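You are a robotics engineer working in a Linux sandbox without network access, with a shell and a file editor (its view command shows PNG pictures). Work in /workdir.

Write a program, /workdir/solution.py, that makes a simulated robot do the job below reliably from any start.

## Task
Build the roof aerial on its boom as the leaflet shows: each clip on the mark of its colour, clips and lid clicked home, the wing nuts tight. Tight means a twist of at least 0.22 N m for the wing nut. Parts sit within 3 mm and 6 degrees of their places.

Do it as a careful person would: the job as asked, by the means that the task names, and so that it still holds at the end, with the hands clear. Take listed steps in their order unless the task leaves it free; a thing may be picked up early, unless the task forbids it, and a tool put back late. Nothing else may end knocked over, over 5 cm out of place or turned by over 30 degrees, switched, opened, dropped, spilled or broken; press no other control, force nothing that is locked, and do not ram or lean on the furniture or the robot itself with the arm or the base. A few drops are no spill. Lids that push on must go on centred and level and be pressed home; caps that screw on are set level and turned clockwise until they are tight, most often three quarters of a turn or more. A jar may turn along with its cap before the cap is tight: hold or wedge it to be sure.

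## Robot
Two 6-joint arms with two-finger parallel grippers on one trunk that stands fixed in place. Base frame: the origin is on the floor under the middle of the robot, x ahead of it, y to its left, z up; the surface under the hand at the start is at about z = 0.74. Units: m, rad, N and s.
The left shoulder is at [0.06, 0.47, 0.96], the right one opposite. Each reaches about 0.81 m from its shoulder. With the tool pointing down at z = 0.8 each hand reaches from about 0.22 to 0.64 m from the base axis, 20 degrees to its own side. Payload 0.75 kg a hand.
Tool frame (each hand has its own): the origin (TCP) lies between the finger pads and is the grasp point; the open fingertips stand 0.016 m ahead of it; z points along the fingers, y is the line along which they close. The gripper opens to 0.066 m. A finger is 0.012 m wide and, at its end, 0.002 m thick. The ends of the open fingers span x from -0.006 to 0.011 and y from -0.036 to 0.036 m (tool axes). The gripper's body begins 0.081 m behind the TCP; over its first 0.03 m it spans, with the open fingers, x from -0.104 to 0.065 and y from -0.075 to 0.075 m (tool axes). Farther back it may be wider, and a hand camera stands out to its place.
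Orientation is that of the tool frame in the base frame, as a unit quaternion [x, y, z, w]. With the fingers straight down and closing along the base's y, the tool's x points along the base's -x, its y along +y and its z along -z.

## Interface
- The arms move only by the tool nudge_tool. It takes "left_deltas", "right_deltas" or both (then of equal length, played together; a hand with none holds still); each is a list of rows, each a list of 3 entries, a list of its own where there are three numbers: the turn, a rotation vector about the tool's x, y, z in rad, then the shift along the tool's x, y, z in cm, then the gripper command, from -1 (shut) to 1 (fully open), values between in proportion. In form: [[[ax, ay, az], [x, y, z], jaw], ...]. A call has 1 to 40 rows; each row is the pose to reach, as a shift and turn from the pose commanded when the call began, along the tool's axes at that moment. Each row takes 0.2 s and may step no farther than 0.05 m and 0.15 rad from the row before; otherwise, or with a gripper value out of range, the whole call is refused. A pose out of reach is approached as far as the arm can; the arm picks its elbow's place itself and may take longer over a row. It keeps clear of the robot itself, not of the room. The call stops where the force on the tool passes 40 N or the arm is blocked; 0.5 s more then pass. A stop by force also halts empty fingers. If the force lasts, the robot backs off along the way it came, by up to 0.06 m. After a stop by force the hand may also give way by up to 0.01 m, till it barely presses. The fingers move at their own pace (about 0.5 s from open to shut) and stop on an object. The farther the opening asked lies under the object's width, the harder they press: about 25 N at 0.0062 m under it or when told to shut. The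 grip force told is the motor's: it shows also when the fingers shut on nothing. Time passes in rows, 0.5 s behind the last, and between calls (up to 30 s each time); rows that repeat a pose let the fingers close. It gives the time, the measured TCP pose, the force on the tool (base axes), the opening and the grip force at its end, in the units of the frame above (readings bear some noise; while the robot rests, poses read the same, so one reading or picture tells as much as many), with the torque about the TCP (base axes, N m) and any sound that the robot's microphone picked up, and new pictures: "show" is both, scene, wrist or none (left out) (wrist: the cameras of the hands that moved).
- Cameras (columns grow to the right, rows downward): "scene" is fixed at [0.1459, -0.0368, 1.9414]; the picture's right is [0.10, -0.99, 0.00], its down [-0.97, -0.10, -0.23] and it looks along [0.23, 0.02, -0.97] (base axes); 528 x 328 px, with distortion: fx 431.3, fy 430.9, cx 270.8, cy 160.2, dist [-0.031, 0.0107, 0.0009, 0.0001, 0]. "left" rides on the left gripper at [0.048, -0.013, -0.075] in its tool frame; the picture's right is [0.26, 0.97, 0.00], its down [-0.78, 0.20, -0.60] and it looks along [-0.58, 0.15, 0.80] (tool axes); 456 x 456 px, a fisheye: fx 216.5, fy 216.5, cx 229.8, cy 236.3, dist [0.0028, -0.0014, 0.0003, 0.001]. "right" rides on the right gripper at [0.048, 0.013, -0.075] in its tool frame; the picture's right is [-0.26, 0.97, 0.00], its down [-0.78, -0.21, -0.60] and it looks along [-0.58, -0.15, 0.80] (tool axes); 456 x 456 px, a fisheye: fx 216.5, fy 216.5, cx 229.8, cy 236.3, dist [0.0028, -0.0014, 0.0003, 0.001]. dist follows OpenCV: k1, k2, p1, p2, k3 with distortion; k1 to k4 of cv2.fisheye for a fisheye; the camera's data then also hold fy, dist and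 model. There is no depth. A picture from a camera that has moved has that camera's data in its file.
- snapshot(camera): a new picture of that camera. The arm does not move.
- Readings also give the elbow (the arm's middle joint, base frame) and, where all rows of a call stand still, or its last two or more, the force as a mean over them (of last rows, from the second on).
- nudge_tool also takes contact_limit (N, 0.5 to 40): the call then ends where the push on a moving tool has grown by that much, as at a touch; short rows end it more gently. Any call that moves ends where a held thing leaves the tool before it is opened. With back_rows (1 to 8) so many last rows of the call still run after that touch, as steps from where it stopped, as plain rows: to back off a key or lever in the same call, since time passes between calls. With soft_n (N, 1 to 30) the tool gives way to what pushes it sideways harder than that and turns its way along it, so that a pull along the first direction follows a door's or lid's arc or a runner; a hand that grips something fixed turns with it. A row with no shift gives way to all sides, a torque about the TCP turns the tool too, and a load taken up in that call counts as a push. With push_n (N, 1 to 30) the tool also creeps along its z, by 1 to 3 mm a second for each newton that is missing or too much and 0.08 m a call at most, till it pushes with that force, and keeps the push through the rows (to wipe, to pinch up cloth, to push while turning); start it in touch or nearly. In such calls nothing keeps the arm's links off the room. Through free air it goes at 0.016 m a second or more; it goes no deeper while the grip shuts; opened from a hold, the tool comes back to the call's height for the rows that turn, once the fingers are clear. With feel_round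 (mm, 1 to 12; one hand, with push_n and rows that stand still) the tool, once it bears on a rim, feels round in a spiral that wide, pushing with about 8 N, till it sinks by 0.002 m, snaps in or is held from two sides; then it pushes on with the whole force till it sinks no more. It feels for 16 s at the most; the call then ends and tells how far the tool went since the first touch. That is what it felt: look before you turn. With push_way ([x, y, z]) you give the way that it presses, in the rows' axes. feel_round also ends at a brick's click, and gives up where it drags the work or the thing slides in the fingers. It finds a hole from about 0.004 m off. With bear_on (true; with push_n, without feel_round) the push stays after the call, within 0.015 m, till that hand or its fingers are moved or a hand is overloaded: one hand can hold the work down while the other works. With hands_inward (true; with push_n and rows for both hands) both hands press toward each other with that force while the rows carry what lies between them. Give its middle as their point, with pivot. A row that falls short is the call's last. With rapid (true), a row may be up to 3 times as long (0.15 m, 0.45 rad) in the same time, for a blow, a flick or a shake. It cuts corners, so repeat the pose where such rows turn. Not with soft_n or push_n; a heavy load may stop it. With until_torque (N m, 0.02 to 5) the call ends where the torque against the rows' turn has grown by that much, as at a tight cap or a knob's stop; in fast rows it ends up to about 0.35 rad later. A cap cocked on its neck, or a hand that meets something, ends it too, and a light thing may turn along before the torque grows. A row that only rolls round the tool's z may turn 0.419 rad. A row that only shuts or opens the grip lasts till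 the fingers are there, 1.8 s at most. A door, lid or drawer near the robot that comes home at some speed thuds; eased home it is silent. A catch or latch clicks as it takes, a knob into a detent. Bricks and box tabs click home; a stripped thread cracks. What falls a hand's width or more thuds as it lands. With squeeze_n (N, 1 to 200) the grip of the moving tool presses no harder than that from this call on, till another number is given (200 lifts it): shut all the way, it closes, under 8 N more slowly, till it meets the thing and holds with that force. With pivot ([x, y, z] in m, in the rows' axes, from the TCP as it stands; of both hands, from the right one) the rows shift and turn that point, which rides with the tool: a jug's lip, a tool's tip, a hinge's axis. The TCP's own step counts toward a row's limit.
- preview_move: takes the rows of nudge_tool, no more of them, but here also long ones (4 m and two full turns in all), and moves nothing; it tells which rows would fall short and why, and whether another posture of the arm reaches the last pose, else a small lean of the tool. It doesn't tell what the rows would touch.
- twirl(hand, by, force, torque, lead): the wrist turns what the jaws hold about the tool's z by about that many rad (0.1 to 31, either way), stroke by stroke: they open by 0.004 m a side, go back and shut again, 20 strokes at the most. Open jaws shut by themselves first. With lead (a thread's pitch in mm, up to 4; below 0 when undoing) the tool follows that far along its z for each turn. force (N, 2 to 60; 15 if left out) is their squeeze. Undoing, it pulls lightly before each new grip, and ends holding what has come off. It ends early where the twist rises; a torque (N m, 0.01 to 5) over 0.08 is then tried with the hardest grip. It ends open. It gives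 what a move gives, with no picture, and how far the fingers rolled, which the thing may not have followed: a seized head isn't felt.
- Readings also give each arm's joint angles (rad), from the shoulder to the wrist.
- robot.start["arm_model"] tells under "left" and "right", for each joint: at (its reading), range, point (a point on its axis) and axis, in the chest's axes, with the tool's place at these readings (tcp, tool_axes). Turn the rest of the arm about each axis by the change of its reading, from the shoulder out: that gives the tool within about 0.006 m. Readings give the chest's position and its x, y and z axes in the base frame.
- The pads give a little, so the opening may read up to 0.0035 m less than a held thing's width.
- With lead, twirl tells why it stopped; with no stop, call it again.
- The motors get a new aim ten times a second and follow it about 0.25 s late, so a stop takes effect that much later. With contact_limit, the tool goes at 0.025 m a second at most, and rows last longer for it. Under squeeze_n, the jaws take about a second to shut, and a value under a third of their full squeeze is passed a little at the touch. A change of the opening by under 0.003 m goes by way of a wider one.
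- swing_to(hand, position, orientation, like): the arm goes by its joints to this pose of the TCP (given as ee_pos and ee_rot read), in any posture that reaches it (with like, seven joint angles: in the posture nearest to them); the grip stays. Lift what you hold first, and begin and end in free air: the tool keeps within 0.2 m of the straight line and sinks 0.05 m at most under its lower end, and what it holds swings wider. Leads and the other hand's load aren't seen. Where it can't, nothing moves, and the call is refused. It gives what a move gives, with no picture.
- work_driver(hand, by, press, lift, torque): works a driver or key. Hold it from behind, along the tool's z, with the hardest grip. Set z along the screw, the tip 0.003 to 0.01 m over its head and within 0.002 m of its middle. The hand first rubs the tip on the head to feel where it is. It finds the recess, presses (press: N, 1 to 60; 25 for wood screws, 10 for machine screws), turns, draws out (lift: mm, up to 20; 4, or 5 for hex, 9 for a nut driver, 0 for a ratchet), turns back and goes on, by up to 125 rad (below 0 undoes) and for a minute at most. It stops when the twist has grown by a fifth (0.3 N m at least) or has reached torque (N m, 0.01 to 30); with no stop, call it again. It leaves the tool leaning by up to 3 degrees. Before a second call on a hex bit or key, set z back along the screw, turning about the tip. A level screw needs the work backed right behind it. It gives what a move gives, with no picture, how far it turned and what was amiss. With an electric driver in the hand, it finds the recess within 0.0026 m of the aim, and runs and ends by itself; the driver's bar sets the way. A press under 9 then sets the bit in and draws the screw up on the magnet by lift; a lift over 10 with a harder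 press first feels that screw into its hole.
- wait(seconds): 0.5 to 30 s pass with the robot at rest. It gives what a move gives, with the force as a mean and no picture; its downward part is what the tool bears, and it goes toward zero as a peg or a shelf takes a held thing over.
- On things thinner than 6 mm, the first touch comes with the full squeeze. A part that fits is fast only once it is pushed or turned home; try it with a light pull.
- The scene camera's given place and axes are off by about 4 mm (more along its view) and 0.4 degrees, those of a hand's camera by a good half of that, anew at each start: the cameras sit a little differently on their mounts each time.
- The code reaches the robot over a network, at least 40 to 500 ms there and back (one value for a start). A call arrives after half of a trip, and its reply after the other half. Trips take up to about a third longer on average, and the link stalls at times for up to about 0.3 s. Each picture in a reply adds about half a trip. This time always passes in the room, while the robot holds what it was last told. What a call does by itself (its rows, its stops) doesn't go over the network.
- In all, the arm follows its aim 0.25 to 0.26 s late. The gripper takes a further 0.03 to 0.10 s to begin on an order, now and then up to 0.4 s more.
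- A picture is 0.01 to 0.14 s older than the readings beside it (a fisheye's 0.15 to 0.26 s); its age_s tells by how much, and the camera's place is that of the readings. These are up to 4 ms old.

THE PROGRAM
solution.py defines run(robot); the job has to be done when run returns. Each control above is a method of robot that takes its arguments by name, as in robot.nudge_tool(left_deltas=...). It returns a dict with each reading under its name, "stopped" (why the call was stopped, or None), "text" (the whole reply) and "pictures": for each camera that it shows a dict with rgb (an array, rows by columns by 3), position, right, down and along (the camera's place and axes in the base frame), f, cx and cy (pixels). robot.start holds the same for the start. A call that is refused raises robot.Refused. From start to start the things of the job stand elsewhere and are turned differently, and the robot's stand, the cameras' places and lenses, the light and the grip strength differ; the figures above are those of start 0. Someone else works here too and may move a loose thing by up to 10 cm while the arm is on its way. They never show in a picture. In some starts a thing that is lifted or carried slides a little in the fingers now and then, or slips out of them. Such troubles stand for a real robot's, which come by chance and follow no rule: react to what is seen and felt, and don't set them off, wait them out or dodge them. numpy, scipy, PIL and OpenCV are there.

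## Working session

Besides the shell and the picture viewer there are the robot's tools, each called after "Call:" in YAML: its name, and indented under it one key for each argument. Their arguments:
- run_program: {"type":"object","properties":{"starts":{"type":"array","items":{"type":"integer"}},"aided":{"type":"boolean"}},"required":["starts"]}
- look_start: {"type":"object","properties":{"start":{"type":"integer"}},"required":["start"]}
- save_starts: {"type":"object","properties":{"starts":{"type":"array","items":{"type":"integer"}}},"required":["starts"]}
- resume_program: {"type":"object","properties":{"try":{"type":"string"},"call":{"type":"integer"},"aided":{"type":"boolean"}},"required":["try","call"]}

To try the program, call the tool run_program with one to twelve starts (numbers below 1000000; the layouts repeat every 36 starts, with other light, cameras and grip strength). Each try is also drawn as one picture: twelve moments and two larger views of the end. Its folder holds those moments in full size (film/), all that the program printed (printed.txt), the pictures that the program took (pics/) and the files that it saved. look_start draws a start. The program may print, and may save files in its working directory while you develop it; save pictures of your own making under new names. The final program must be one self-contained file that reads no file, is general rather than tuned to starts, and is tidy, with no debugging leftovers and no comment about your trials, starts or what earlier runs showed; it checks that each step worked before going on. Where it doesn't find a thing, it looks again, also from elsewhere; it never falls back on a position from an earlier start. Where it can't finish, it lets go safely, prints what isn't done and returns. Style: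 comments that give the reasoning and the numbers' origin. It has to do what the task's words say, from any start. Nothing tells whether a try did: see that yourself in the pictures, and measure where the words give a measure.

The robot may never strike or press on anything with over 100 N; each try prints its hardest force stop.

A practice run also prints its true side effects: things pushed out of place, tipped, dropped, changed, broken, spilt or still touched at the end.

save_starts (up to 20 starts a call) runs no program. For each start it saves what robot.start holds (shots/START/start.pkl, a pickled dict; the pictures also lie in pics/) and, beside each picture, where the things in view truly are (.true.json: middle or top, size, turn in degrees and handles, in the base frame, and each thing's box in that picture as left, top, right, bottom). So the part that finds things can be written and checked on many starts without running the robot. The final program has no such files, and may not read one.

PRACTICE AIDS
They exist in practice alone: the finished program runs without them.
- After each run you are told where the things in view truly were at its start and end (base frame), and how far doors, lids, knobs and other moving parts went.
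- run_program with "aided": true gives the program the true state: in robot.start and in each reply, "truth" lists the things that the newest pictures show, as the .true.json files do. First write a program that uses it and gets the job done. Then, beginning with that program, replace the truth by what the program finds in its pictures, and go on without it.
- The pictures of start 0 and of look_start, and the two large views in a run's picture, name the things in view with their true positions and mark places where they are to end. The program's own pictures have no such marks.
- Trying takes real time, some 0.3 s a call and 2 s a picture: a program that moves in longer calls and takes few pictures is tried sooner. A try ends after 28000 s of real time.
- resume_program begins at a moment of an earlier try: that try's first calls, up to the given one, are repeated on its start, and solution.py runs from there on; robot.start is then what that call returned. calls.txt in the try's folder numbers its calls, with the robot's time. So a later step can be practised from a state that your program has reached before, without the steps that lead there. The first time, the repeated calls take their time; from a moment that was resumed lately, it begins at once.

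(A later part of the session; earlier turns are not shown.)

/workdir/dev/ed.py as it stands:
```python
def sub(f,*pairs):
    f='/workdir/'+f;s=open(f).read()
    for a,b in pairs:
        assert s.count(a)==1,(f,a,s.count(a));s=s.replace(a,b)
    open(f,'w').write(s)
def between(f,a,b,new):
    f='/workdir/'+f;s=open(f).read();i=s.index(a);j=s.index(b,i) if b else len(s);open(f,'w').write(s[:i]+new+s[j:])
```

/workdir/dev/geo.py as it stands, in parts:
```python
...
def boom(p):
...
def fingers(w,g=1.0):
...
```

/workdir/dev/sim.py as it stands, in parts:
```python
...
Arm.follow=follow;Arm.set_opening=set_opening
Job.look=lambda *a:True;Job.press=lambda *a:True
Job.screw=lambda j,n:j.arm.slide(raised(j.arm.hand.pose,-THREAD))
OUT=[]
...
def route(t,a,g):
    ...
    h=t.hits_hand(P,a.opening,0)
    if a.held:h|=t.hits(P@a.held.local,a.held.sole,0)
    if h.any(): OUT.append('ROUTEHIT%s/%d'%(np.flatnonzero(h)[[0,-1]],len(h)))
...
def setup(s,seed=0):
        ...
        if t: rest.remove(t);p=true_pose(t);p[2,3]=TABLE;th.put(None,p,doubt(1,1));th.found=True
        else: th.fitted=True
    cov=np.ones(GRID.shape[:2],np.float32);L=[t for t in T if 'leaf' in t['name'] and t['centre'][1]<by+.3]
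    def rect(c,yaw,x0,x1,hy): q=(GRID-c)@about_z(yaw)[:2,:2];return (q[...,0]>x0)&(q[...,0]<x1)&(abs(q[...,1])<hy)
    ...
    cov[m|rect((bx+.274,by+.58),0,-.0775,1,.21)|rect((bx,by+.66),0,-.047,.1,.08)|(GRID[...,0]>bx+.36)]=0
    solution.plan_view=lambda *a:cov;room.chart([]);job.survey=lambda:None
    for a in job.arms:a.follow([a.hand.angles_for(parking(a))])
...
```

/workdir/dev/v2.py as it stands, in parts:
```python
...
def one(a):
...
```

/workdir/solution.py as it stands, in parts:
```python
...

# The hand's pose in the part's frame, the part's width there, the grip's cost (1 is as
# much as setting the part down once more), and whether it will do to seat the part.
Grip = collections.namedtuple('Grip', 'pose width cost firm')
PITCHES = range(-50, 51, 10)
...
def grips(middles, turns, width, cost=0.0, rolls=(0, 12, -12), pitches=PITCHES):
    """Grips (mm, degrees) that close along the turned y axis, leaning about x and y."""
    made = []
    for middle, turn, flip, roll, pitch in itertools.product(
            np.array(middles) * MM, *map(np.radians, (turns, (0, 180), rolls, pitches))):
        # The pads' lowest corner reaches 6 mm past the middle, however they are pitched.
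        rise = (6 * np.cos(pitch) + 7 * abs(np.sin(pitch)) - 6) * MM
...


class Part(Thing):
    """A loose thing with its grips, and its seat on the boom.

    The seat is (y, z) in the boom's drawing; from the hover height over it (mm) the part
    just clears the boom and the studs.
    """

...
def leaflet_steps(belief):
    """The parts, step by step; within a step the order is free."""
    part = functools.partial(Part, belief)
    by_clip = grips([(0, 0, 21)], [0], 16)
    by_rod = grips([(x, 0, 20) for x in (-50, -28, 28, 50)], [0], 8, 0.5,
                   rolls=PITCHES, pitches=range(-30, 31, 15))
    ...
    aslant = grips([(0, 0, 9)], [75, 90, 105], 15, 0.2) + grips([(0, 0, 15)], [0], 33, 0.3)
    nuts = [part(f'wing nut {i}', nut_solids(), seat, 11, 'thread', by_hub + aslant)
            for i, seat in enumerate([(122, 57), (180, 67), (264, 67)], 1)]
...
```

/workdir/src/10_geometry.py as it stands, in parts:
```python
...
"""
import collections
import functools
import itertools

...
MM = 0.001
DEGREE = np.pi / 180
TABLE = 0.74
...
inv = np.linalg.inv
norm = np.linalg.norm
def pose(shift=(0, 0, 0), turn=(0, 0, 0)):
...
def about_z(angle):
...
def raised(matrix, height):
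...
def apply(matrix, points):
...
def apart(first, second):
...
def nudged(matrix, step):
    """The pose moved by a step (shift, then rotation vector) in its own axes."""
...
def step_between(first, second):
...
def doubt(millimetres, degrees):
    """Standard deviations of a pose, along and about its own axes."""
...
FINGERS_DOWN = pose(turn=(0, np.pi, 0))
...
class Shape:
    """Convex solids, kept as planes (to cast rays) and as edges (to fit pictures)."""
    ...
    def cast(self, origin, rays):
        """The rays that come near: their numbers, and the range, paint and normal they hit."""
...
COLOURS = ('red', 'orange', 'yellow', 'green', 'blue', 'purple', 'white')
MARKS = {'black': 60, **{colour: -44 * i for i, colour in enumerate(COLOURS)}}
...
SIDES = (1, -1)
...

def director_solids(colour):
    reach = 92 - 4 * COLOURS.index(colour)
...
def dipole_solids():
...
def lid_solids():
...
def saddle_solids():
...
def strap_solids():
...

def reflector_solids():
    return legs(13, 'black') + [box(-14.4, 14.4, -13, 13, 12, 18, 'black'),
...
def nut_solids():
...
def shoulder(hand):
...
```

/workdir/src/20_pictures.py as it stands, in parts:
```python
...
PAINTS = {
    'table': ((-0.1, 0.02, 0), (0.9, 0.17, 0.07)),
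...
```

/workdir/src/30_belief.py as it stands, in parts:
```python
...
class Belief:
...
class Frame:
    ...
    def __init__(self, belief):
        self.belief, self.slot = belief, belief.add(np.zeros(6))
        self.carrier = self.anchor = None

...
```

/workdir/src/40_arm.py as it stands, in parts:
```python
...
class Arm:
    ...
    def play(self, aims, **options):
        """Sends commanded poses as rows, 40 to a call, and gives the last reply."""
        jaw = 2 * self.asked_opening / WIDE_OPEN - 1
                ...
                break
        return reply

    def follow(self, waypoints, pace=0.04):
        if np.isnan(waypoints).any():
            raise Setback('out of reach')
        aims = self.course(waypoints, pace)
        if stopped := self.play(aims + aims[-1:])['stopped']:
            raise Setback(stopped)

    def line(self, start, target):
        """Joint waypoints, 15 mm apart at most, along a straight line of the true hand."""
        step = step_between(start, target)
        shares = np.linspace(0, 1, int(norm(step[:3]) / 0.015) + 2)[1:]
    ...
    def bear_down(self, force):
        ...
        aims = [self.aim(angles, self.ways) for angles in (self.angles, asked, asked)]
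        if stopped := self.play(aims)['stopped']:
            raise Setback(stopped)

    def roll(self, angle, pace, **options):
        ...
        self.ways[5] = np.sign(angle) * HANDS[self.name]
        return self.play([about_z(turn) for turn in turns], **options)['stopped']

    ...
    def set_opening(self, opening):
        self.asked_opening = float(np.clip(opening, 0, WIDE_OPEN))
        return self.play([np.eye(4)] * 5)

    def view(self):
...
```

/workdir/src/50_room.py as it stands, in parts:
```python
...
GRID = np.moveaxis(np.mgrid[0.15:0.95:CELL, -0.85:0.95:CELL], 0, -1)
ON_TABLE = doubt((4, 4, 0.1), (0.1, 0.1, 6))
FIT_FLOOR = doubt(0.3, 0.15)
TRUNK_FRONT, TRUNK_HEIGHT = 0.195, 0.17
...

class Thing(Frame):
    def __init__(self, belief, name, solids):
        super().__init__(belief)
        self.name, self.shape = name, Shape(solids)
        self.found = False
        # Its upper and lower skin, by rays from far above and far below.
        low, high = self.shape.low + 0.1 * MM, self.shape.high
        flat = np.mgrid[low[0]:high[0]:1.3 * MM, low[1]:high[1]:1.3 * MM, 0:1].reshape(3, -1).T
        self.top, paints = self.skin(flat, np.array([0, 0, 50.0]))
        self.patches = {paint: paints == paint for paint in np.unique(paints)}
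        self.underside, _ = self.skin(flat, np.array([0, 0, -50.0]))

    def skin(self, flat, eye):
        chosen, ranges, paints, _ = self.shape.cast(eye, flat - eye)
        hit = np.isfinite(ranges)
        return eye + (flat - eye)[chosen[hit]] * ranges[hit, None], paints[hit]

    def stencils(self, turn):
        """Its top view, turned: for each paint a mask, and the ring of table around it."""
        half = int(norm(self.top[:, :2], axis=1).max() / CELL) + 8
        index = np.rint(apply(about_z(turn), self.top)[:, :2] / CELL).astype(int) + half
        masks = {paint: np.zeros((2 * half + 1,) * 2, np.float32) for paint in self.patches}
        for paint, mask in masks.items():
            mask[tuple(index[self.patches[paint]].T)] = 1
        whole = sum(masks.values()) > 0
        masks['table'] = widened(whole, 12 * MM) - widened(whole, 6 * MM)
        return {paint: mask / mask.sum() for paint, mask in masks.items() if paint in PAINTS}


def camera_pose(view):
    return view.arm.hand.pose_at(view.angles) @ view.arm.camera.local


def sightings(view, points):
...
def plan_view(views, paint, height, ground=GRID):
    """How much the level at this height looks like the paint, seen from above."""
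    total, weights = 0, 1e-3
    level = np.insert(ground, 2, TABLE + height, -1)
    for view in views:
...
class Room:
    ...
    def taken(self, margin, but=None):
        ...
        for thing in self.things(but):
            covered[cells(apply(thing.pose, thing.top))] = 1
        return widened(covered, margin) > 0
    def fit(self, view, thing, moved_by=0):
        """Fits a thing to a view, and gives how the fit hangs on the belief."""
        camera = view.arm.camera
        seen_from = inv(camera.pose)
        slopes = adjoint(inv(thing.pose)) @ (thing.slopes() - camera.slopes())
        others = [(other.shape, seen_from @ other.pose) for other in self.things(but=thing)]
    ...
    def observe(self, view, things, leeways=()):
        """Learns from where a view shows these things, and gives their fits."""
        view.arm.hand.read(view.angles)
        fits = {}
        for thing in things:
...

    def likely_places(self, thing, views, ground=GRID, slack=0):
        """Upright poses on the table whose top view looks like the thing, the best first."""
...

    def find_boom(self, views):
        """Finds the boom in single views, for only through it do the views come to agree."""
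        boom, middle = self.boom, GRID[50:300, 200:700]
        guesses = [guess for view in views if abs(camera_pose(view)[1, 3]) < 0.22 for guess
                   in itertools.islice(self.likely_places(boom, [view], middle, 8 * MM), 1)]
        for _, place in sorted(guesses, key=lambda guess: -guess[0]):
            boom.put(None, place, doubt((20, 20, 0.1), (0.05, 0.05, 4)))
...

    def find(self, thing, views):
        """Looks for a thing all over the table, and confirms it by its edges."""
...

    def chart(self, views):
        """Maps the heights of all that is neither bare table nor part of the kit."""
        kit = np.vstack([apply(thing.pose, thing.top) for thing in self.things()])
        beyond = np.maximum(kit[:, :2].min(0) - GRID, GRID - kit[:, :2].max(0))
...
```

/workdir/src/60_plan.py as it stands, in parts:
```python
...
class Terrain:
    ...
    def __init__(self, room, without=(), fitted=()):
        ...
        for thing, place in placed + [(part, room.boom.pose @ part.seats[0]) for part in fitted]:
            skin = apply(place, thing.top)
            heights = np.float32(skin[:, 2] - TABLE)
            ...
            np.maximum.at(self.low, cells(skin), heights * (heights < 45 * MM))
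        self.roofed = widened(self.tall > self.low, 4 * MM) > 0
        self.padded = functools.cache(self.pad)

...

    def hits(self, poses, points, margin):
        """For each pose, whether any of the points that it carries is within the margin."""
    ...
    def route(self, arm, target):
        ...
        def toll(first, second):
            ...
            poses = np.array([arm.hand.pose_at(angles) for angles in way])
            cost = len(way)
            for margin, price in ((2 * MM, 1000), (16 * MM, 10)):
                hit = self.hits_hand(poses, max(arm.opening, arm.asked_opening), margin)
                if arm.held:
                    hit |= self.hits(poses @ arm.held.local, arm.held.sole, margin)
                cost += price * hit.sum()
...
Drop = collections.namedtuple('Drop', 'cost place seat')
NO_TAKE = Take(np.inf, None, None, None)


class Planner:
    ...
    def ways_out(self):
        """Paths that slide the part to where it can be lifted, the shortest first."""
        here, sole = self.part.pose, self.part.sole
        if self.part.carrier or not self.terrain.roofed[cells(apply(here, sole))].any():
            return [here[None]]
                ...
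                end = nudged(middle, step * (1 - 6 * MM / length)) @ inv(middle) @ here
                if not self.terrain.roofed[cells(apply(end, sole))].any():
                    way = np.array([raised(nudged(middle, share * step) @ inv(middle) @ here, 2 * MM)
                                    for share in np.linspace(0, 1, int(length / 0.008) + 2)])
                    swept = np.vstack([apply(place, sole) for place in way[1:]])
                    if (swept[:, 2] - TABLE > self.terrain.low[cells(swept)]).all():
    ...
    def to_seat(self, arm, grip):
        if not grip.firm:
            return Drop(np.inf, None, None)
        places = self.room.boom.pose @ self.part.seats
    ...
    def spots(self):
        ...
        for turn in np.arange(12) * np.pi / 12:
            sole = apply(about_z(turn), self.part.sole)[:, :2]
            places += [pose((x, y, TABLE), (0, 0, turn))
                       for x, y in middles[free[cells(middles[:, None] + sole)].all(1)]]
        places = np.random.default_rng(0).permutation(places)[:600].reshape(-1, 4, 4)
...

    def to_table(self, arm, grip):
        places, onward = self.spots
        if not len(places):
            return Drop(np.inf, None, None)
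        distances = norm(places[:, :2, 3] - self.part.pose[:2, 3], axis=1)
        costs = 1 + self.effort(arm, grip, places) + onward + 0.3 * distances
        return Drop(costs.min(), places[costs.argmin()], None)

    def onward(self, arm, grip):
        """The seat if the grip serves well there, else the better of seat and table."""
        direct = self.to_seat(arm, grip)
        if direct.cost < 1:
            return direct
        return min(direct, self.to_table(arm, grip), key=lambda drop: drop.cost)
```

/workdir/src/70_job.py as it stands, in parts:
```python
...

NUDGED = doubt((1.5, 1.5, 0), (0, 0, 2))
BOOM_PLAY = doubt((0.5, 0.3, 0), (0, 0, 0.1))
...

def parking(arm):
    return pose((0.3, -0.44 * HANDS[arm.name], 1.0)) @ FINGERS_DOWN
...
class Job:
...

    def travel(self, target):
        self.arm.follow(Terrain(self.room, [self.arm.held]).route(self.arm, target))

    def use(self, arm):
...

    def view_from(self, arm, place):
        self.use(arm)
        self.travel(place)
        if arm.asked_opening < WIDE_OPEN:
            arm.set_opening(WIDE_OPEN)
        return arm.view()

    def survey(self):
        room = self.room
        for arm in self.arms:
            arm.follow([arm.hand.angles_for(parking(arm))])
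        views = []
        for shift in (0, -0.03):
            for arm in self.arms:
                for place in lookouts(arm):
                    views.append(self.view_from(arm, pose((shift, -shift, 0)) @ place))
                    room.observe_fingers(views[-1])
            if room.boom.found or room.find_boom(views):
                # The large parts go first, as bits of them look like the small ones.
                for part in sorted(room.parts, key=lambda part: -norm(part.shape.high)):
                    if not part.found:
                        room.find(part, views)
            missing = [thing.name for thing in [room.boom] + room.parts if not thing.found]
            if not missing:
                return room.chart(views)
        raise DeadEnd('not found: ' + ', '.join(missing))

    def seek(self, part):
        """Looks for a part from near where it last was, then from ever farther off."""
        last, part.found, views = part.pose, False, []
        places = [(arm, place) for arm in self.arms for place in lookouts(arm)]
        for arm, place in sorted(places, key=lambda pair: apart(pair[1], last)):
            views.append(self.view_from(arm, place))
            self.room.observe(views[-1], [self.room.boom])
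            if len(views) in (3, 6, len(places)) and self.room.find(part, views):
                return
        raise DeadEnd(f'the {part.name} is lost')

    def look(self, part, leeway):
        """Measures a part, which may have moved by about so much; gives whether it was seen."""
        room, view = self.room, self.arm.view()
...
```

```bash
cd /workdir && cp -r src tmp/src_ctx3
python3 - <<'E'
import sys;sys.path.insert(0,'dev');from ed import *
sub('src/10_geometry.py',("import collections\n","import collections\nimport contextlib\n"))
sub('src/40_arm.py',
("""        aims = self.course(waypoints, pace)
        if stopped := self.play(aims + aims[-1:])['stopped']:
            raise Setback(stopped)
""","""        aims = self.course(waypoints, pace)
        stopped = self.play(aims + aims[-1:])
        if self.shut_on_nothing:
            raise Setback('it slipped out of the fingers')
        if stopped:
            raise Setback(stopped)
"""),
("40 to a call, and gives the last reply.","40 to a call, and gives why they stopped if they did."),
("""                break
        return reply
""","""                return reply['stopped']
        return None
"""),
("""        if stopped := self.play(aims)['stopped']:
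            raise Setback(stopped)
""","""        if stopped := self.play(aims):
            raise Setback(stopped)

    def lower(self, farthest):
        \"\"\"Goes straight down till the hand trails its command by 5 mm, a push of some 4 N.\"\"\"
        height = self.hand.pose[2, 3]
        for asked in np.arange(4 * MM, farthest, 4 * MM):
            self.slide(raised(self.hand.pose, -4 * MM))
            if self.hand.pose[2, 3] - (height - asked) > 5 * MM:
                break
"""),
("""        return self.play([about_z(turn) for turn in turns], **options)['stopped']""","""        return self.play([about_z(turn) for turn in turns], **options)"""),
("""        return self.play([np.eye(4)] * 5)
""","""        # A stop halts the fingers too, so the order is then given once more.
        if self.play([np.eye(4)] * 5):
            self.play([np.eye(4)] * 5)

    @property
    def shut_on_nothing(self):
        return self.opening < 1 * MM
"""))
between('src/50_room.py',"class Thing","def camera_pose",'''class Thing(Frame):
    def __init__(self, belief, name, solids):
        super().__init__(belief)
        self.name, self.shape = name, Shape(solids)
        self.found = False
        sides = [pose(turn=np.radians(turn)) for turn in
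                 ((0, 0, 0), (180, 0, 0), (90, 0, 0), (-90, 0, 0), (0, 90, 0), (0, -90, 0))]
        self.skin = np.vstack([apply(inv(side), self.top_view(side)[0]) for side in sides])

    def top_view(self, lean):
        """Points 1.3 mm apart on its upper side when it lies so, and their paints."""
        corners = apply(lean, self.shape.starts)
        low, high, eye = corners.min(0) + 0.1 * MM, corners.max(0), np.array([0, 0, 50])
        rays = np.mgrid[low[0]:high[0]:1.3 * MM, low[1]:high[1]:1.3 * MM, 0:1].reshape(3, -1).T
        rays -= eye
        ranges, paints, _ = cast([(self.shape, pose(-eye) @ lean)], rays)
        hit = np.isfinite(ranges)
        return eye + rays[hit] * ranges[hit, None], paints[hit]


def stencils(top, paints):
    """A mask for each paint of a top view, and one for the ring of table around it."""
    half = int(norm(top[:, :2], axis=1).max() / CELL) + 8
    index = np.rint(top[:, :2] / CELL).astype(int) + half
    masks = {paint: np.zeros((2 * half + 1,) * 2, np.float32) for paint in set(paints)}
    for paint, mask in masks.items():
        mask[tuple(index[paints == paint].T)] = 1
    whole = sum(masks.values()) > 0
    masks['table'] = widened(whole, 12 * MM) - widened(whole, 6 * MM)
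    return {paint: mask / mask.sum() for paint, mask in masks.items()}


''')
between('src/50_room.py',"    def likely_places","    def find_boom",'''    def likely_places(self, thing, views, leans, count, ground=GRID, slack=0):
        """Scores and poses on the table whose top view looks like the thing, the best first."""
        free = np.float32(~self.taken(4 * MM, but=thing)[cells(ground)])
        best, chosen, tried = np.zeros(free.shape), np.zeros(free.shape, int), []
        for lean in leans:
            top, paints = thing.top_view(lean)
            plans = {paint: plan_view(views, paint, top[paints == paint, 2].mean(), ground)
                     for paint in PAINTS.keys() & set(paints)}
            plans = {paint: widened(free * plan, slack) for paint, plan in plans.items()}
            table = np.maximum(plan_view(views, 'table', top[:, 2].mean(), ground), 1 - free)
            # An upright part looks the same after half a turn.
            circle = 180 if abs(lean[2, 2]) > 0.99 and thing is not self.boom else 360
            for turn in map(about_z, np.arange(0, circle, 5) * DEGREE):
                masks = stencils(apply(turn, top), paints)
                shares = [np.maximum(cv2.filter2D(plan, -1, masks[paint] - masks['table']), 0.02)
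                          for paint, plan in plans.items()]
                score = np.prod(shares, axis=0) ** (1 / len(shares))
                score *= cv2.filter2D(table, -1, masks['table'])
                chosen[score > best] = len(tried)
                tried.append(turn @ lean)
                best = np.maximum(best, score)
        places = []
        while best.max() > 0.04 and len(places) < count:
            cell = np.unravel_index(best.argmax(), best.shape)
            places.append((best[cell], pose((*ground[cell], TABLE)) @ tried[chosen[cell]]))
            best[norm(ground - ground[cell], axis=-1) < 0.025] = 0
        return places

''')
sub('src/50_room.py',("""        guesses = [guess for view in views if abs(camera_pose(view)[1, 3]) < 0.22 for guess
                   in itertools.islice(self.likely_places(boom, [view], middle, 8 * MM), 1)]
""","""        guesses = [guess for view in views if abs(camera_pose(view)[1, 3]) < 0.22
                   for guess in self.likely_places(boom, [view], [UPRIGHT], 1, middle, 8 * MM)]
"""),("ON_TABLE = ","UPRIGHT = np.eye(4)\nON_TABLE = "),("FIT_FLOOR = ","PROPPED_UP = doubt(3, 8)\nFIT_FLOOR = "),
("covered[cells(apply(thing.pose, thing.top))]","covered[cells(apply(thing.pose, thing.skin))]"),
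("apply(thing.pose, thing.top) for thing in self.things()","apply(thing.pose, thing.skin) for thing in self.things()"))
between('src/50_room.py',"    def find(self","    def chart",'''    def find(self, part, views, guesses, leeways=()):
        """Takes the guess whose edges fit the views best, if two views bear it out."""
        def merit(place):
            part.lay(place)
            fits = [self.observe_only(view, part) for view in best_views(views, place)[:3]]
            return sum(fit.score for fit in fits)

        part.found = False
        if guesses:
            place = max((place for _, place in guesses), key=merit)
            part.lay(place)
            part.found = sum(self.observe(view, [part], leeways)[part].good
                             for view in best_views(views, place)[:4]) >= 2
        return part.found

''')
sub('src/50_room.py',("self.observe_only(view, part)","self.fit(view, part, sum(leeways))[0]"),
("""        camera = view.arm.camera
        seen_from""","""        camera = view.arm.camera
        view.arm.hand.read(view.angles)
        seen_from"""),
("""        view.arm.hand.read(view.angles)
        fits = {}""","        fits = {}"),
("""                             for view in best_views(views, place)[:4]) >= 2
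""","""                             for view in best_views(views, place)[:4]) >= 2
        for view in views:
            view.arm.hand.read(view.arm.angles)
"""),
("ON_TABLE = doubt((4, 4, 0.1), (0.1, 0.1, 6))\n",""))
E
cat > src/55_parts.py <<'E'
# ---------------------------------------------------------------- grips and seats

# The hand's pose in the part's frame, the part's width there, the grip's cost (1 is as
# much as setting the part down once more), and whether it will do to seat the part.
Grip = collections.namedtuple('Grip', 'pose width cost firm')
FROM_ABOVE, ALL_ROUND = range(-50, 51, 10), range(-180, 180, 10)
FINGER_ROOM = 8 * MM
BACKED = pose((0, 0, -20 * MM))


def grips(middles, turns, width, cost=0.0, rolls=(0,), pitches=FROM_ABOVE, pads=(2, 0, 10)):
    """Grips (mm, degrees) that close along the turned y axis, leaning about x and y.

    The point between the pads, given in the tool's frame, goes to a middle on the part,
    or to its twin half a turn round.
    """
    middles = sorted({(s * x, s * y, z) for x, y, z in middles for s in SIDES})
    made = []
    for middle, turn, flip, roll, pitch in itertools.product(
            np.array(middles) * MM, *map(np.radians, (turns, (0, 180), rolls, pitches))):
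        # The pads' lowest corner reaches equally far past the middle however they are pitched.
        rise = (6 * abs(np.cos(pitch)) + 7 * abs(np.sin(pitch)) - 6) * MM * np.sign(np.cos(pitch))
        hand = (pose(middle, (0, 0, turn + flip)) @ pose(turn=(roll, 0, 0))
                @ pose((0, 0, rise), (0, pitch, 0)) @ FINGERS_DOWN @ pose(np.multiply(pads, -MM)))
        made.append(Grip(hand, width * MM, cost + 1 + hand[2, 2], firm=not cost))
    return made


class Part(Thing):
    """A loose thing with its grips, and its seat on the boom.

    The seat is (y, z) in the boom's drawing; from the hover height over it (mm) the part
    just clears the boom and the studs.
    """

    def __init__(self, belief, name, solids, seat, hover, fixing, all_grips):
        super().__init__(belief, name, solids)
        self.hover, self.fixing, self.fitted = hover * MM, fixing, False
        turns = np.arange(0, 360, 30 if fixing == 'thread' else 180) * DEGREE
        self.seats = np.array([pose(np.r_[0, seat] * MM, (0, 0, turn)) for turn in turns])
        self.middle = self.skin.mean(0) * (0, 0, 1)
        # Its skin thinned to the outermost point in every 5 mm, for the many checks of room.
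        outermost = self.skin[np.argsort(-norm((self.skin - self.middle) / self.shape.high, 1, 1))]
        self.cloud = outermost[np.unique(outermost // (5 * MM), axis=0, return_index=True)[1]]
        self.grips = sorted(filter(self.admits, all_grips), key=lambda grip: grip.cost)

    def admits(self, grip):
        """Whether the part itself stays out of the wedges of the open fingers."""
        x, y, z = apply(inv(grip.pose), self.cloud).T
        back, out = 16 * MM - z, abs(y) - grip.width / 2
        in_finger = ((back > 0) & (abs(x - 3 * MM) < 5 * MM + 0.33 * back)
                     & (out > 1.5 * MM) & (out < FINGER_ROOM / 2 + 2 * MM + 0.42 * back))
        return not (in_finger | (back > 0.09)).any()

    def leaning(self, axis, degrees):
        """Its pose on the table when it leans so far about its x (0) or y (1) axis."""
        turned = pose(turn=np.eye(3)[axis] * degrees * DEGREE) @ pose(-self.middle)
        return raised(turned, -apply(turned, self.shape.starts)[:, 2].min())

    def tips_to(self, axis, degrees):
        """The lean at which it comes to rest when let go at this one."""
        lowest = min((degrees, degrees - 5, degrees + 5),
                     key=lambda angle: apply(self.leaning(axis, angle), self.middle)[2])
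        return degrees if lowest == degrees else self.tips_to(axis, lowest)

    @functools.cached_property
    def rests(self):
        """The ways it may lie after a fall; standing on end is too unlikely."""
        angles = {(axis, self.tips_to(axis, degrees))
                  for axis in (0, 1) for degrees in range(5, 180, 10)}
        rests = [self.leaning(*lean) for lean in sorted(angles) if lean not in ((1, 0), (1, 180))]
        return [rest for rest in rests if apply(rest, self.middle)[2] < 22 * MM]

    @functools.cached_property
    def leans(self):
        """Costs and poses in which to let it go, cheapest those that soonest get it upright."""
        leans = [(0, UPRIGHT)]
        for axis, side, degrees in itertools.product((0, 1), SIDES, range(10, 121, 10)):
            rest = self.tips_to(axis, degrees + 5)
            leans.append((rest / 30 + abs(degrees - rest) / 25, self.leaning(axis, side * degrees)))
        return sorted(leans, key=lambda lean: lean[0])

    def slipping(self, millimetres, degrees):
        """Standard deviations for sliding and turning on the table, however it lies."""
        up = abs(self.pose[2, :3])
        return doubt(millimetres * (1.02 - up), degrees * (0.02 + up))

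    def lay(self, place):
        self.put(None, place, np.zeros(6))
        self.loosen(self.slipping(4, 6))


def leaflet_steps(belief):
    """The parts, step by step; within a step the order is free.

    The grips that have a cost only serve to move a part, or to right one that has fallen.
    """
    part = functools.partial(Part, belief)
    by_legs = grips([(0, 0, 3), (0, 7, 3)], [90], 28.8, 0.6, pitches=ALL_ROUND)
    by_rod = grips([(28, 0, 20), (50, 0, 20)], [0], 8, 0.5,
                   ALL_ROUND, range(-30, 31, 15), pads=(2, 0, 12.5))
    directors = [part(colour + ' director', director_solids(colour), (MARKS[colour], 36), 15,
                      'click', grips([(0, 0, 21)], [0], 16) + by_rod) for colour in COLOURS]
    dipole = part('dipole', dipole_solids(), (MARKS['black'], 36), 15, 'click',
                  grips([(0, 0, 26)], [0], 40) + by_legs
                  + grips([(0, 0, 29.5)], [90], 50, 0.2, pitches=ALL_ROUND))
    lid = part('lid', lid_solids(), (MARKS['black'], 66), 9, 'click',
               grips([(0, 0, 13.5)], [0], 40) + grips([(0, 0, 13.5)], [90], 50)
               + grips([(0, 0, 22)], range(0, 180, 15), 9, 0.7)
               + grips([(15, 0, 10.5)], [0], 40, 0.8, pitches=ALL_ROUND)
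               + grips([(0, 10, 10.5)], [90], 50, 0.8, pitches=ALL_ROUND))
    saddle = part('saddle', saddle_solids(), (222, 48), 30, None,
                  grips([(0, 0, 7.5)], [90], 32) + grips([(0, 30, 12)], [90], 32, 0.4)
                  + grips([(0, 46, 8)], [90], 32, 0.8, pitches=ALL_ROUND)
                  + grips([(10, 30, 8), (-10, 30, 8)], [90], 16, 0.8, rolls=(90, -90)))
    reflector = part('reflector', reflector_solids(), (122, 36), 21, None,
                     grips([(0, 0, 20.5)], [0], 26) + grips([(35, 0, 20.5)], [0], 26, 0.7) + by_legs
                     + grips([(30, 7, 19.5), (-30, 7, 19.5)], [0], 3, 0.8, rolls=(90, -90)))
    strap = part('strap', strap_solids(), (222, 64), 14, None,
                 grips([(0, 0, 11)], [90], 26) + grips([(0, 30, 6.2)], [90], 26, 1)
                 + grips([(0, 46, 1.5)], [90], 26, 1, pitches=ALL_ROUND)
                 + grips([(7, 0, 13.5)], [90], 3, 1, rolls=(90, -90)))
    # Only a grip on the hub, in line with the wrist and between the wings, can screw a nut.
    on_nut = (grips([(0, 0, 9)], [90], 15, pitches=[0], pads=(0.5, 0, 10))
              + grips([(0, 0, 9)], [90], 15, 0.2)
              + grips([(0, 0, 15), (3, 0, 14)], [0], 33, 0.3, pitches=ALL_ROUND))
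    nuts = [part(f'wing nut {i}', nut_solids(), seat, 12, 'thread', on_nut)
            for i, seat in enumerate([(122, 57), (180, 67), (264, 67)], 1)]
    return [directors, [dipole], [lid], [saddle, reflector], [strap], nuts]


E
python3 - <<'E'
import sys;sys.path.insert(0,'dev');from ed import *
sub('src/60_plan.py',
("skin = apply(place, thing.top)","skin = apply(place, thing.skin)"),
("""        self.roofed = widened(self.tall > self.low, 4 * MM) > 0
""","""        self.roofs, self.bench = widened(self.tall * (self.tall > self.low), 4 * MM), room.bench
"""),
("""    def hits(self""","""    def covers(self, points):
        return (points[:, 2] - TABLE < self.roofs[cells(points)] - 25 * MM).any()

    def hits(self"""),
("""            cost = len(way)
""","""            # What slips out of the fingers should fall on the table, not beside it.
            cost = len(way) + 5 * bool(arm.held) * np.sum(~self.bench[cells(poses[:, :3, 3])])
"""),
("arm.held.sole","arm.held.cloud"),
("""        here, sole = self.part.pose, self.part.sole
        if self.part.carrier or not self.terrain.roofed[cells(apply(here, sole))].any():""","""        here, cloud = self.part.pose, self.part.cloud
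        if self.part.carrier or not self.terrain.covers(apply(here, cloud)):"""),
("if not self.terrain.roofed[cells(apply(end, sole))].any():","if not self.terrain.covers(apply(end, cloud)):"),
("apply(place, sole) for","apply(place, cloud) for"),
("""            sole = apply(about_z(turn), self.part.sole)[:, :2]
            places += [pose((x, y, TABLE), (0, 0, turn))
                       for x, y in middles[free[cells(middles[:, None] + sole)].all(1)]]""","""            shadow = apply(about_z(turn), self.part.cloud)[:, :2]
            places += [pose((x, y, TABLE), (0, 0, turn + flip)) for flip in (0, np.pi)
                       for x, y in middles[free[cells(middles[:, None] + shadow)].all(1)]]"""),
("NO_TAKE = Take(np.inf, None, None, None)\n","NO_TAKE, NO_DROP = Take(np.inf, None, None, None), Drop(np.inf, None, None)\n"),
("""        if not grip.firm:
            return Drop(np.inf, None, None)""","""        if not grip.firm:
            return NO_DROP"""),
("""        for arm in self.arms:
            if np.isfinite(self.effort""","""        from_above = (self.part.pose @ grip.pose)[2, 2] < -0.4
        for arm in self.arms:
            if from_above and np.isfinite(self.effort"""))
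between('src/60_plan.py',"    def to_table","    def onward",'''    def to_table(self, arm, grip):
        """The best bare place, with the part as near to upright as the table lets the hand go."""
        spots, onward = self.spots
        costs = 1 + onward + 0.3 * norm(spots[:, :2, 3] - self.part.pose[:2, 3], axis=1)
        hand = np.vstack([finger_points(round(grip.width + FINGER_ROOM, 3)), BODY_POINTS])
        for cost, lean in self.part.leans:
            fall = max(0.1 * MM - apply(lean @ grip.pose, hand)[:, 2].min(), 0)
            if fall < 5 * MM:
                places = spots @ raised(lean, fall)
                totals = cost + costs + fall / (5 * MM) + self.effort(arm, grip, places)
                if np.isfinite(totals).any():
                    return Drop(totals.min(), places[totals.argmin()], None)
        return NO_DROP

''')
between('src/70_job.py',"NUDGED =","def parking",'''# How far the boom shifts in its cradle when a part goes on, and each kind of part on its seat.
BOOM_PLAY = doubt((0.5, 0.3, 0), (0, 0, 0.1))
SEAT_PLAY = {'click': doubt(0.1, 0.2), None: doubt((0.4, 0.4, 0.1), 0.4),
             'thread': doubt(0.2, (0.5, 0.5, 25))}
# Where to try a part, round its seat as seen (mm): the pictures are good to about 1 mm.
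AIMS = ((0, 0), (0, 0), (0.7, -0.7), (-0.7, 0.7), (-0.7, -0.7), (0.7, 0.7), (0, -1.5), (0, 1.5))
# A nut rests on its stud this far over its seat, six turns of the thread.
THREAD = 6 * MM
# The task's 0.22 N m, the wrist's friction of up to 0.11 N m, and 0.2 N m to spare.
TIGHT = 0.53


def play_between_pads(grip):
    """Between the pads a part can slide, and swivel about the line of their closing."""
    closing = abs(grip.pose[:3, 1])
    return doubt(0.6 - 0.55 * closing, 0.2 + closing) * (1 if grip.firm else 1.5)


''')
between('src/70_job.py',"    def view_from",None,'''    def view_from(self, arm, place):
        # If the arm is stopped short, a picture from there serves as well.
        with contextlib.suppress(Setback):
            self.use(arm)
            self.travel(place)
            if arm.asked_opening < WIDE_OPEN:
                arm.set_opening(WIDE_OPEN)
        return self.arm.view()

    def views_round(self, place):
        """Close pictures of a place on the table from three sides."""
        terrain, spot = Terrain(self.room), np.r_[place[:2, 3], TABLE]
        arm = min(self.arms, key=lambda arm: norm(spot - shoulder(arm.name)))
        x, y, _ = spot - shoulder(arm.name)
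        for turn in (-1.6, 0, 1.6):
            for back, slant in itertools.product((0.09, 0.13, 0.18), np.arange(0, 1, 0.15)):
                post = (pose(spot, (0, 0, np.arctan2(y, x))) @ pose(turn=(0, -slant, 0))
                        @ about_z(turn) @ FINGERS_DOWN @ pose((0, 0, -back)))
                if (np.isfinite(strain(arm.hand.rough_angles(post)))
                        and not terrain.hits_hand(post[None], WIDE_OPEN, 16 * MM)):
                    view = self.view_from(arm, post)
                    self.room.observe(view, [self.room.boom])
                    yield view
                    break

    def survey(self):
        room, views = self.room, []
        for arm in self.arms:
            arm.follow([arm.hand.angles_for(parking(arm))])
        for shift in (0, -0.03):
            for arm in self.arms:
                for place in lookouts(arm):
                    views.append(self.view_from(arm, pose((shift, -shift, 0)) @ place))
                    room.observe_fingers(views[-1])
            if room.find_boom(views):
                break
        else:
            raise DeadEnd('the boom is not to be seen')
        # The large parts go first, as bits of them look like the small ones.
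        for part in sorted(room.parts, key=lambda part: -norm(part.shape.high)):
            guesses = room.likely_places(part, views, [UPRIGHT], 4)
            any(room.find(part, views, [guess]) for guess in guesses)
        room.chart(views)

    def seek(self, part):
        """Looks for a part near where it last was, then everywhere, and closely at each hint."""
        room, last = self.room, part.pose
        for reach in (0.27, np.inf):
            views = [self.view_from(arm, place) for arm in self.arms for place in lookouts(arm)
                     if apart(place, last) < reach]
            hints = [place for _, place in room.likely_places(part, views, part.rests, 3)]
            for hint in hints + [last]:
                close = list(self.views_round(hint))
                row, column = np.maximum(cells(hint[:3, 3]), 100)
                ground = GRID[row - 100:row + 100, column - 100:column + 100]
                guesses = [guess for rest in part.rests
                           for guess in room.likely_places(part, close, [rest], 2, ground)]
                if room.find(part, close, guesses, [PROPPED_UP]):
                    return
        raise DeadEnd(f'the {part.name} is not to be seen')

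    def look(self, part, leeway):
        """Measures a part, which may have moved by about so much; gives whether it was seen."""
        room, view = self.room, self.arm.view()
        near = [other for other in room.things(but=part)[1:] if apart(other.pose, part.pose) < 0.13]
        for other in near + [part]:
            if not other.carrier:
                other.loosen(other.slipping(1.5, 2))
        room.observe(view, [room.boom] + near)
        return room.observe(view, [part], [leeway, 3 * leeway])[part].good

    def look_at_held(self):
        return self.look(self.arm.held, 3 * play_between_pads(self.arm.grip))

    def nearest_seat(self, part):
        on_boom = inv(self.room.boom.pose) @ part.pose
        return min(part.seats, key=lambda seat: norm(step_between(seat, on_boom)))

    def off_seat(self, part):
        """How far a part is from its seat: sideways, upward and in angle."""
        step = step_between(self.room.boom.pose @ self.nearest_seat(part), part.pose)
        return norm(step[:2]), step[2], norm(step[3:5] if part.fixing == 'thread' else step[3:])

    def is_seated(self, part, proud=2.5 * MM):
        aside, above, askew = self.off_seat(part)
        return aside < 3 * MM and above < proud and askew < 6 * DEGREE

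    # ------------------------------------------------------------ handling

    def grasp(self, part, take):
        self.use(take.arm)
        arm, grip, expected = take.arm, take.grip, part.pose
        self.travel(raised(part.pose @ grip.pose @ BACKED, 15 * MM), grip.width + FINGER_ROOM)
        part.found = self.look(part, part.slipping(1.5, 2))
        if not part.found:
            raise Setback('it is not where it was')
        if norm(apply(part.pose - expected, part.cloud), axis=1).max() > 6 * MM:
            raise Setback('it has moved')
        arm.settle(part.pose @ grip.pose @ BACKED, doubt((1.5, 1.5, 3), 2))
        arm.held, arm.grip = part, grip
        arm.settle(part.pose @ grip.pose)
        arm.set_opening(0)
        # The pads give by up to 3.5 mm.
        if arm.shut_on_nothing or not -4.5 * MM < arm.opening - grip.width < 3 * MM:
            raise Setback('the fingers missed it')
        self.note_held(part)

    def note_held(self, part):
        # The pads centre the part and square it up; along them it stays as it was seen.
        hand, grip = self.arm.hand, self.arm.grip
        miss = step_between(grip.pose, inv(part.pose) @ hand.pose) * (1, 0, 1, 0, 1, 0)
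        part.put(hand, inv(nudged(grip.pose, miss)), play_between_pads(grip) + FIT_FLOOR)

    def lift(self, take):
        arm = self.arm
        if len(take.way_out):
            arm.follow([arm.hand.angles_for(place @ take.grip.pose) for place in take.way_out])
        arm.slide(raised(arm.hand.pose, 0.04), 0.015)
        self.look_at_held()

    def release(self):
        arm = self.arm
        arm.set_opening(max(arm.grip.width, arm.opening) + FINGER_ROOM)
        arm.held = None
        with contextlib.suppress(Setback):
            arm.slide(arm.hand.pose @ BACKED)
            arm.slide(raised(arm.hand.pose, 15 * MM))

    def set_down(self, part, place):
        arm = self.arm
        self.travel(raised(place, 25 * MM) @ arm.grip.pose)
        self.look_at_held()
        # The hand keeps to the pose that was planned, even if the part has swivelled in it.
        landing = place @ arm.grip.pose @ part.local
        sunk = apply(place, part.cloud)[:, 2].min() - apply(landing, part.cloud)[:, 2].min()
        arm.slide(raised(place, min(sunk, 8 * MM) - 2 * MM) @ arm.grip.pose, 0.005)
        part.lay(place)
        self.release()
        part.found = place[2, 2] > 0.99 and self.look(part, part.slipping(3, 3))

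    def line_up(self, part, seat):
        """Brings the held part over a seat, until a picture shows it there."""
        for _ in range(3):
            self.arm.settle(raised(self.room.boom.pose @ seat, part.hover) @ inv(part.local))
            self.look_at_held()
            miss = step_between(self.room.boom.pose @ seat, part.pose)
            if norm(miss[:2]) < 1 * MM and norm(miss[3:]) < 2 * DEGREE:
                break

    def press(self, part):
        """Presses a clip with up to 25 N till it clicks, or starts a nut; gives if it is on."""
        arm, force = self.arm, 0
        if part.fixing == 'click' and self.off_seat(part)[1] < 8 * MM:
            while not arm.clicked and force < 20:
                arm.bear_down(5)
                force += 5
            arm.bear_down(-force)
        if part.fixing == 'thread' and self.is_seated(part, THREAD + 2 * MM):
            arm.roll(min(np.pi, 2.4 - arm.rolled), 0.3, until_torque=0.2)
        self.room.boom.loosen(BOOM_PLAY)
        if part.fixing == 'click' and arm.clicked:
            return True
        proud = {'click': 0.3 * MM, 'thread': THREAD + 0.8 * MM, None: 2.5 * MM}[part.fixing]
        return self.look_at_held() and self.is_seated(part, proud)

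    def insert(self, part, seat):
        arm = self.arm
        arm.clicked = False
        self.travel(raised(self.room.boom.pose @ seat, part.hover + 15 * MM) @ inv(part.local))
        for x, y in AIMS:
            self.look_at_held()
            slid = step_between(inv(arm.grip.pose), part.local)
            if norm(slid / (doubt(2.5, 5) if part.fixing == 'thread' else doubt(7, 15))) > 1:
                raise Setback('it has slid in the fingers')
            self.line_up(part, pose((x * MM, y * MM, 0)) @ seat)
            hovering = arm.hand.pose
            arm.lower(part.hover + 10 * MM)
            if self.press(part):
                return
            arm.slide(raised(hovering, 5 * MM))
        raise Setback('it does not go home')

    def regrip(self, nut):
        """The fingers go half a turn back round the wings, their tips 5.5 mm over the seat."""
        arm = self.arm
        arm.set_opening(0.043)
        arm.roll(-np.pi, 0.4)
        heading = np.arctan2(-arm.hand.pose[0, 1], arm.hand.pose[1, 1])
        arm.settle(raised(pose(nut.pose[:3, 3], (0, 0, heading)), (5.5 + 16) * MM) @ FINGERS_DOWN,
                   doubt((1.3, 1.3, 2), 2))
        arm.set_opening(0)
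        if arm.opening < 8 * MM:
            raise Setback('it is no longer on its stud')

    def screw(self, nut):
        """Half a turn at a time. Should the hub slip, the fingers' edges drive the wings."""
        arm = self.arm
        nut.put(self.room.boom, nut.seats[0], SEAT_PLAY['thread'])
        for stroke in range(24):
            self.regrip(nut)
            # A rising twist before the fourth of the six turns is a rub, not the seat.
            if arm.roll(np.pi, 0.3, until_torque=0.2) and stroke >= 7:
                # Once the nut bears, the twist grows by about 1 N m a radian.
                for _ in range(12):
                    if arm.torque[2] < TIGHT and arm.rolled < HIGHEST[5]:
                        arm.roll(0.1, 0.3)
                if arm.torque[2] >= TIGHT:
                    # The wrist unwinds, so as not to flick on as the fingers open.
                    arm.roll(-0.04, 0.3)
                    nut.put(arm.hand, inv(arm.grip.pose), SEAT_PLAY['thread'])
                    return
        raise DeadEnd(f'{nut.name} does not get tight')

    def note_on_boom(self, part):
        part.put(self.room.boom, self.nearest_seat(part), SEAT_PLAY[part.fixing])

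    def check_seat(self, part):
        self.room.boom.loosen(BOOM_PLAY)
        self.look(part, doubt(2, 3))
        part.fitted = self.is_seated(part)

    def fasten(self, part):
        """Lets go of a part on its seat, and checks that it stays there."""
        if part.fixing == 'thread':
            self.screw(part)
        self.note_on_boom(part)
        self.release()
        self.check_seat(part)
        # What has clicked or been drawn tight is fast, and pulling at it would lift the boom.
        part.fitted |= part.fixing == 'thread' or part.fixing == 'click' and self.arm.clicked
        if not part.fitted:
            raise Setback('it does not sit right')

    def move(self, part, take, drop):
        """Takes a part to its seat, or one stage nearer."""
        self.grasp(part, take)
        self.lift(take)
        if drop.seat is None:
            self.set_down(part, drop.place)
        else:
            self.insert(part, drop.seat)
            self.fasten(part)

    def free_hand(self):
        """Sets down what the hand carries; lets go of what it only touches."""
        arm, part = self.arm, self.arm.held
        for _ in range(2):
            if arm.held and part.carrier is arm.hand and not arm.shut_on_nothing:
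                place = Planner(self.room, self.arms, part).to_table(arm, arm.grip).place
                with contextlib.suppress(Setback):
                    if place is None:
                        arm.lower(arm.hand.pose[2, 3] - TABLE)
                        break
                    self.set_down(part, place)
        if arm.held:
            part.lay(part.pose)
            part.found = False
            self.release()

    # ------------------------------------------------------------ the order of work

    def next_move(self, due):
        """A part to move, how to take it and where to."""
        planner = functools.partial(Planner, self.room, self.arms)
        loose = [part for part in self.room.parts if not part.fitted]

        def shut_in_by(part):
            seat = self.room.boom.pose @ part.seats[0]
            return [other for other in loose if other is not part and apart(other.pose, seat) < 0.3
                    and planner(other, loose, [part]).best_take().cost
                    > planner(other, loose).best_take().cost + 0.8]

        in_the_way = []
        for part in due:
            plan = planner(part)
            take = plan.best_take(lambda *hold: plan.onward(*hold).cost)
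            hindered = shut_in_by(part) if take.arm else [part]
            if not hindered:
                return part, take, plan.onward(take.arm, take.grip)
            in_the_way += hindered
        # Each part that is due would shut another one in, or is itself hemmed in by one.
        for part in in_the_way:
            for other in sorted(loose, key=lambda other: apart(other.pose, part.pose))[:5]:
                if planner(part, [other]).best_take().arm:
                    later = planner(other, fitted=set(loose[:loose.index(other)] + due) - {other})
                    take = planner(other).best_take(lambda *hold: later.to_table(*hold).cost)
                    if take.arm:
                        return other, take, later.to_table(take.arm, take.grip)
        raise DeadEnd(f'no hand gets at the {in_the_way[0].name}')

    def build(self):
        self.survey()
        tries = collections.Counter()
        for step in self.steps:
            while due := [part for part in step if not part.fitted]:
                for part in self.room.parts:
                    if not part.found:
                        self.seek(part)
                part, take, drop = self.next_move(due)
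                tries[part] += 1
                if tries[part] > 14:
                    raise DeadEnd(f'the {part.name} was tried too often')
                try:
                    self.move(part, take, drop)
                except Setback as setback:
                    print(f'Trying the {part.name} again: {setback}.')
                    self.free_hand()


def run(robot):
    job = Job(robot)
    try:
        job.build()
    except (DeadEnd, Setback) as reason:
        job.free_hand()
        left = ', '.join(part.name for part in job.room.parts if not part.fitted)
        print(f'Stopped: {reason}. Not fitted: {left}.')
    with contextlib.suppress(Setback):
        job.travel(parking(job.arm))
''')
sub('src/70_job.py',("""    def travel(self, target):
        self.arm.follow(Terrain(self.room, [self.arm.held]).route(self.arm, target))
""","""    def travel(self, target, opening=None):
        \"\"\"Goes round what is in the way, with the narrower of the old and the new opening.\"\"\"
        arm = self.arm
        if opening and opening < arm.asked_opening:
            arm.set_opening(opening)
        arm.follow(Terrain(self.room, [arm.held]).route(arm, target))
        if opening and opening > arm.asked_opening:
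            arm.set_opening(opening)
"""),("""            self.travel(place)
            if arm.asked_opening < WIDE_OPEN:
                arm.set_opening(WIDE_OPEN)
""","""            self.travel(place, WIDE_OPEN)
"""))
sub('src/30_belief.py',("self.carrier = self.anchor = None","self.carrier, self.anchor = None, np.eye(4)"))
sub('src/50_room.py',("    total, weights = 0, 1e-3\n","    total, weights = np.zeros(ground.shape[:2], np.float32), 1e-3\n"))
sub('dev/sim.py',("a.held.sole","a.held.cloud"),("p.sole","p.cloud"),("Job.look=lambda","Arm.lower=lambda a,f:a.slide(raised(a.hand.pose,.01-f))\ndef seek(j,p):\n    up=p.pose[2,:3];ax=int(abs(up[0])>abs(up[1]));a=5*round(np.degrees(np.arctan2(-up[0] if ax else up[1],up[2]))/5);q=p.pose@inv(p.leaning(ax,a));q[2,3]=TABLE;r=p.tips_to(ax,a);p.lay(q@p.leaning(ax,r));p.found=True;OUT.append('(%d:%d>%d)'%(ax,a,r))\nJob.seek=seek\nJob.look=lambda"),("Job.screw=lambda j,n:j.arm.slide(raised(j.arm.hand.pose,-THREAD))","Job.screw=lambda j,n:0"),("        else: th.fitted=True\n","        else: th.fitted=th.found=True\n"),("    solution.plan_view=lambda *a:cov;room.chart([])","    for p in room.parts:p.found=not p.fitted\n    solution.plan_view=lambda *a:cov;room.chart([]);room.parts=[p for p in room.parts if p.found]"))
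E
dev/mk.sh; cd dev; cat > t8.py <<'E'
from sim import *
t0=time.time();job=setup(0);print(time.time()-t0);rng=np.random.default_rng(int(sys.argv[1]))
for k in (3,7,8,9,10,11,12):
    p=job.room.parts[k];print(p.name,len(p.grips),len(p.cloud),p.middle*1e3)
    for rest in p.rests[1:]:
        keep=p.pose;free=(widened(Terrain(job.room,[p]).tall,.02)==0)&job.room.bench
        while True:
            q=pose((rng.uniform(.33,.55),rng.uniform(-.5,.55),TABLE),(0,0,rng.uniform(0,7)))@rest
            if free[cells(apply(q,p.cloud))].all() or k==7 and (q:=keep@rest) is not None or k==10 and (q:=keep@rest) is not None:break
        p.lay(q);OUT.clear();t0=time.time()
        for _ in range(3):
            P=Planner(job.room,job.arms,p);take=P.best_take(lambda *h:P.to_table(*h).cost)
            if not take.arm:OUT.append('NO TAKE');break
            job.move(p,take,P.to_table(take.arm,take.grip));job.seek(p)
            if p.pose[2,2]>.99:break
        print('  up',rest[2,:3],q[:2,3],'%ds'%(time.time()-t0),*OUT,flush=True);p.lay(keep)
E
python3 t8.py 0
```

```text
1.3657958507537842
green director 1317 218 [-0.   0.  18.4]
  up [0. 1. 0.] [ 0.4 -0.4] 4s gre:R61w8> (0:10>0)
  up [ 0.  0. -1.] [ 0.5 -0.3] 3s gre:R144w8> (1:-60>0)
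dipole 156 698 [ 0.   0.  19.6]
  up [0. 1. 0.] [0.5 0.4] 5s dip:L60w50> (0:10>0)
  up [ 0.  0. -1.] [0.5 0.4] 7s dip:L130w29> (0:-90>-90) dip:L80w50> (0:-20>0)
lid 596 252 [-0.  -0.   8.9]
  up [0. 1. 0.] [0.4 0. ] 2s lid:L60w50 ROUTEHIT[0 4]/288> (0:20>0)
  up [ 0.   0.6 -0.8] [ 0.3 -0.4] 9s lid:R120w50> (0:90>90) lid:L50w9> (0:10>0)
  up [ 0.  0. -1.] [ 0.3 -0. ] 5s lid:L140w50> (0:90>90) lid:L70w50> (0:10>0)
  up [-0.4  0.  -0.9] [ 0.4 -0.3] 4s lid:R120w40> (1:70>0)
saddle 358 496 [-0. -0.  7.]
  up [ 0.  0. -1.] [ 0.4 -0. ] 7s sad:L140w32> (0:70>0)
  up [-1.  0.  0.] [ 0.5 -0.3] 7s sad:R90w16> (1:40>0)
reflector 254 783 [-0.  -0.  18.3]
  up [0. 1. 0.] [0.3 0.2] 7s ref:L70w29> (0:20>0)
  up [ 0.  0. -1.] [0.3 0.1] 3s ref:L150w29> (1:70>0)
strap 206 222 [-0.  -0.   4.9]
  up [ 0.  0. -1.] [ 0.4 -0.1] 6s str:R150w26 ROUTEHIT[0 2]/186> (0:-60>0)
  up [-1.  0.  0.] [ 0.4 -0.4] 3s str:R90w3> (1:40>0)
wing nut 1 240 81 [-0.  -0.   8.9]
  up [0.  0.8 0.6] [ 0.5 -0.3] 3s n1:R30w15> (0:0>0)
  up [ 0.  0. -1.] [0.4 0.5] 6s n1:L140w33> (1:90>90) n1:L70w33 ROUTEHIT[0 5]/321> (1:30>0)
  up [-1.  0.  0.] [ 0.4 -0.4] 3s n1:R40w33> (0:0>0)
  up [-0.9  0.  -0.4] [ 0.4 -0.4] 8s n1:R100w33> (1:90>90) n1:L70w33> (1:10>0)
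```

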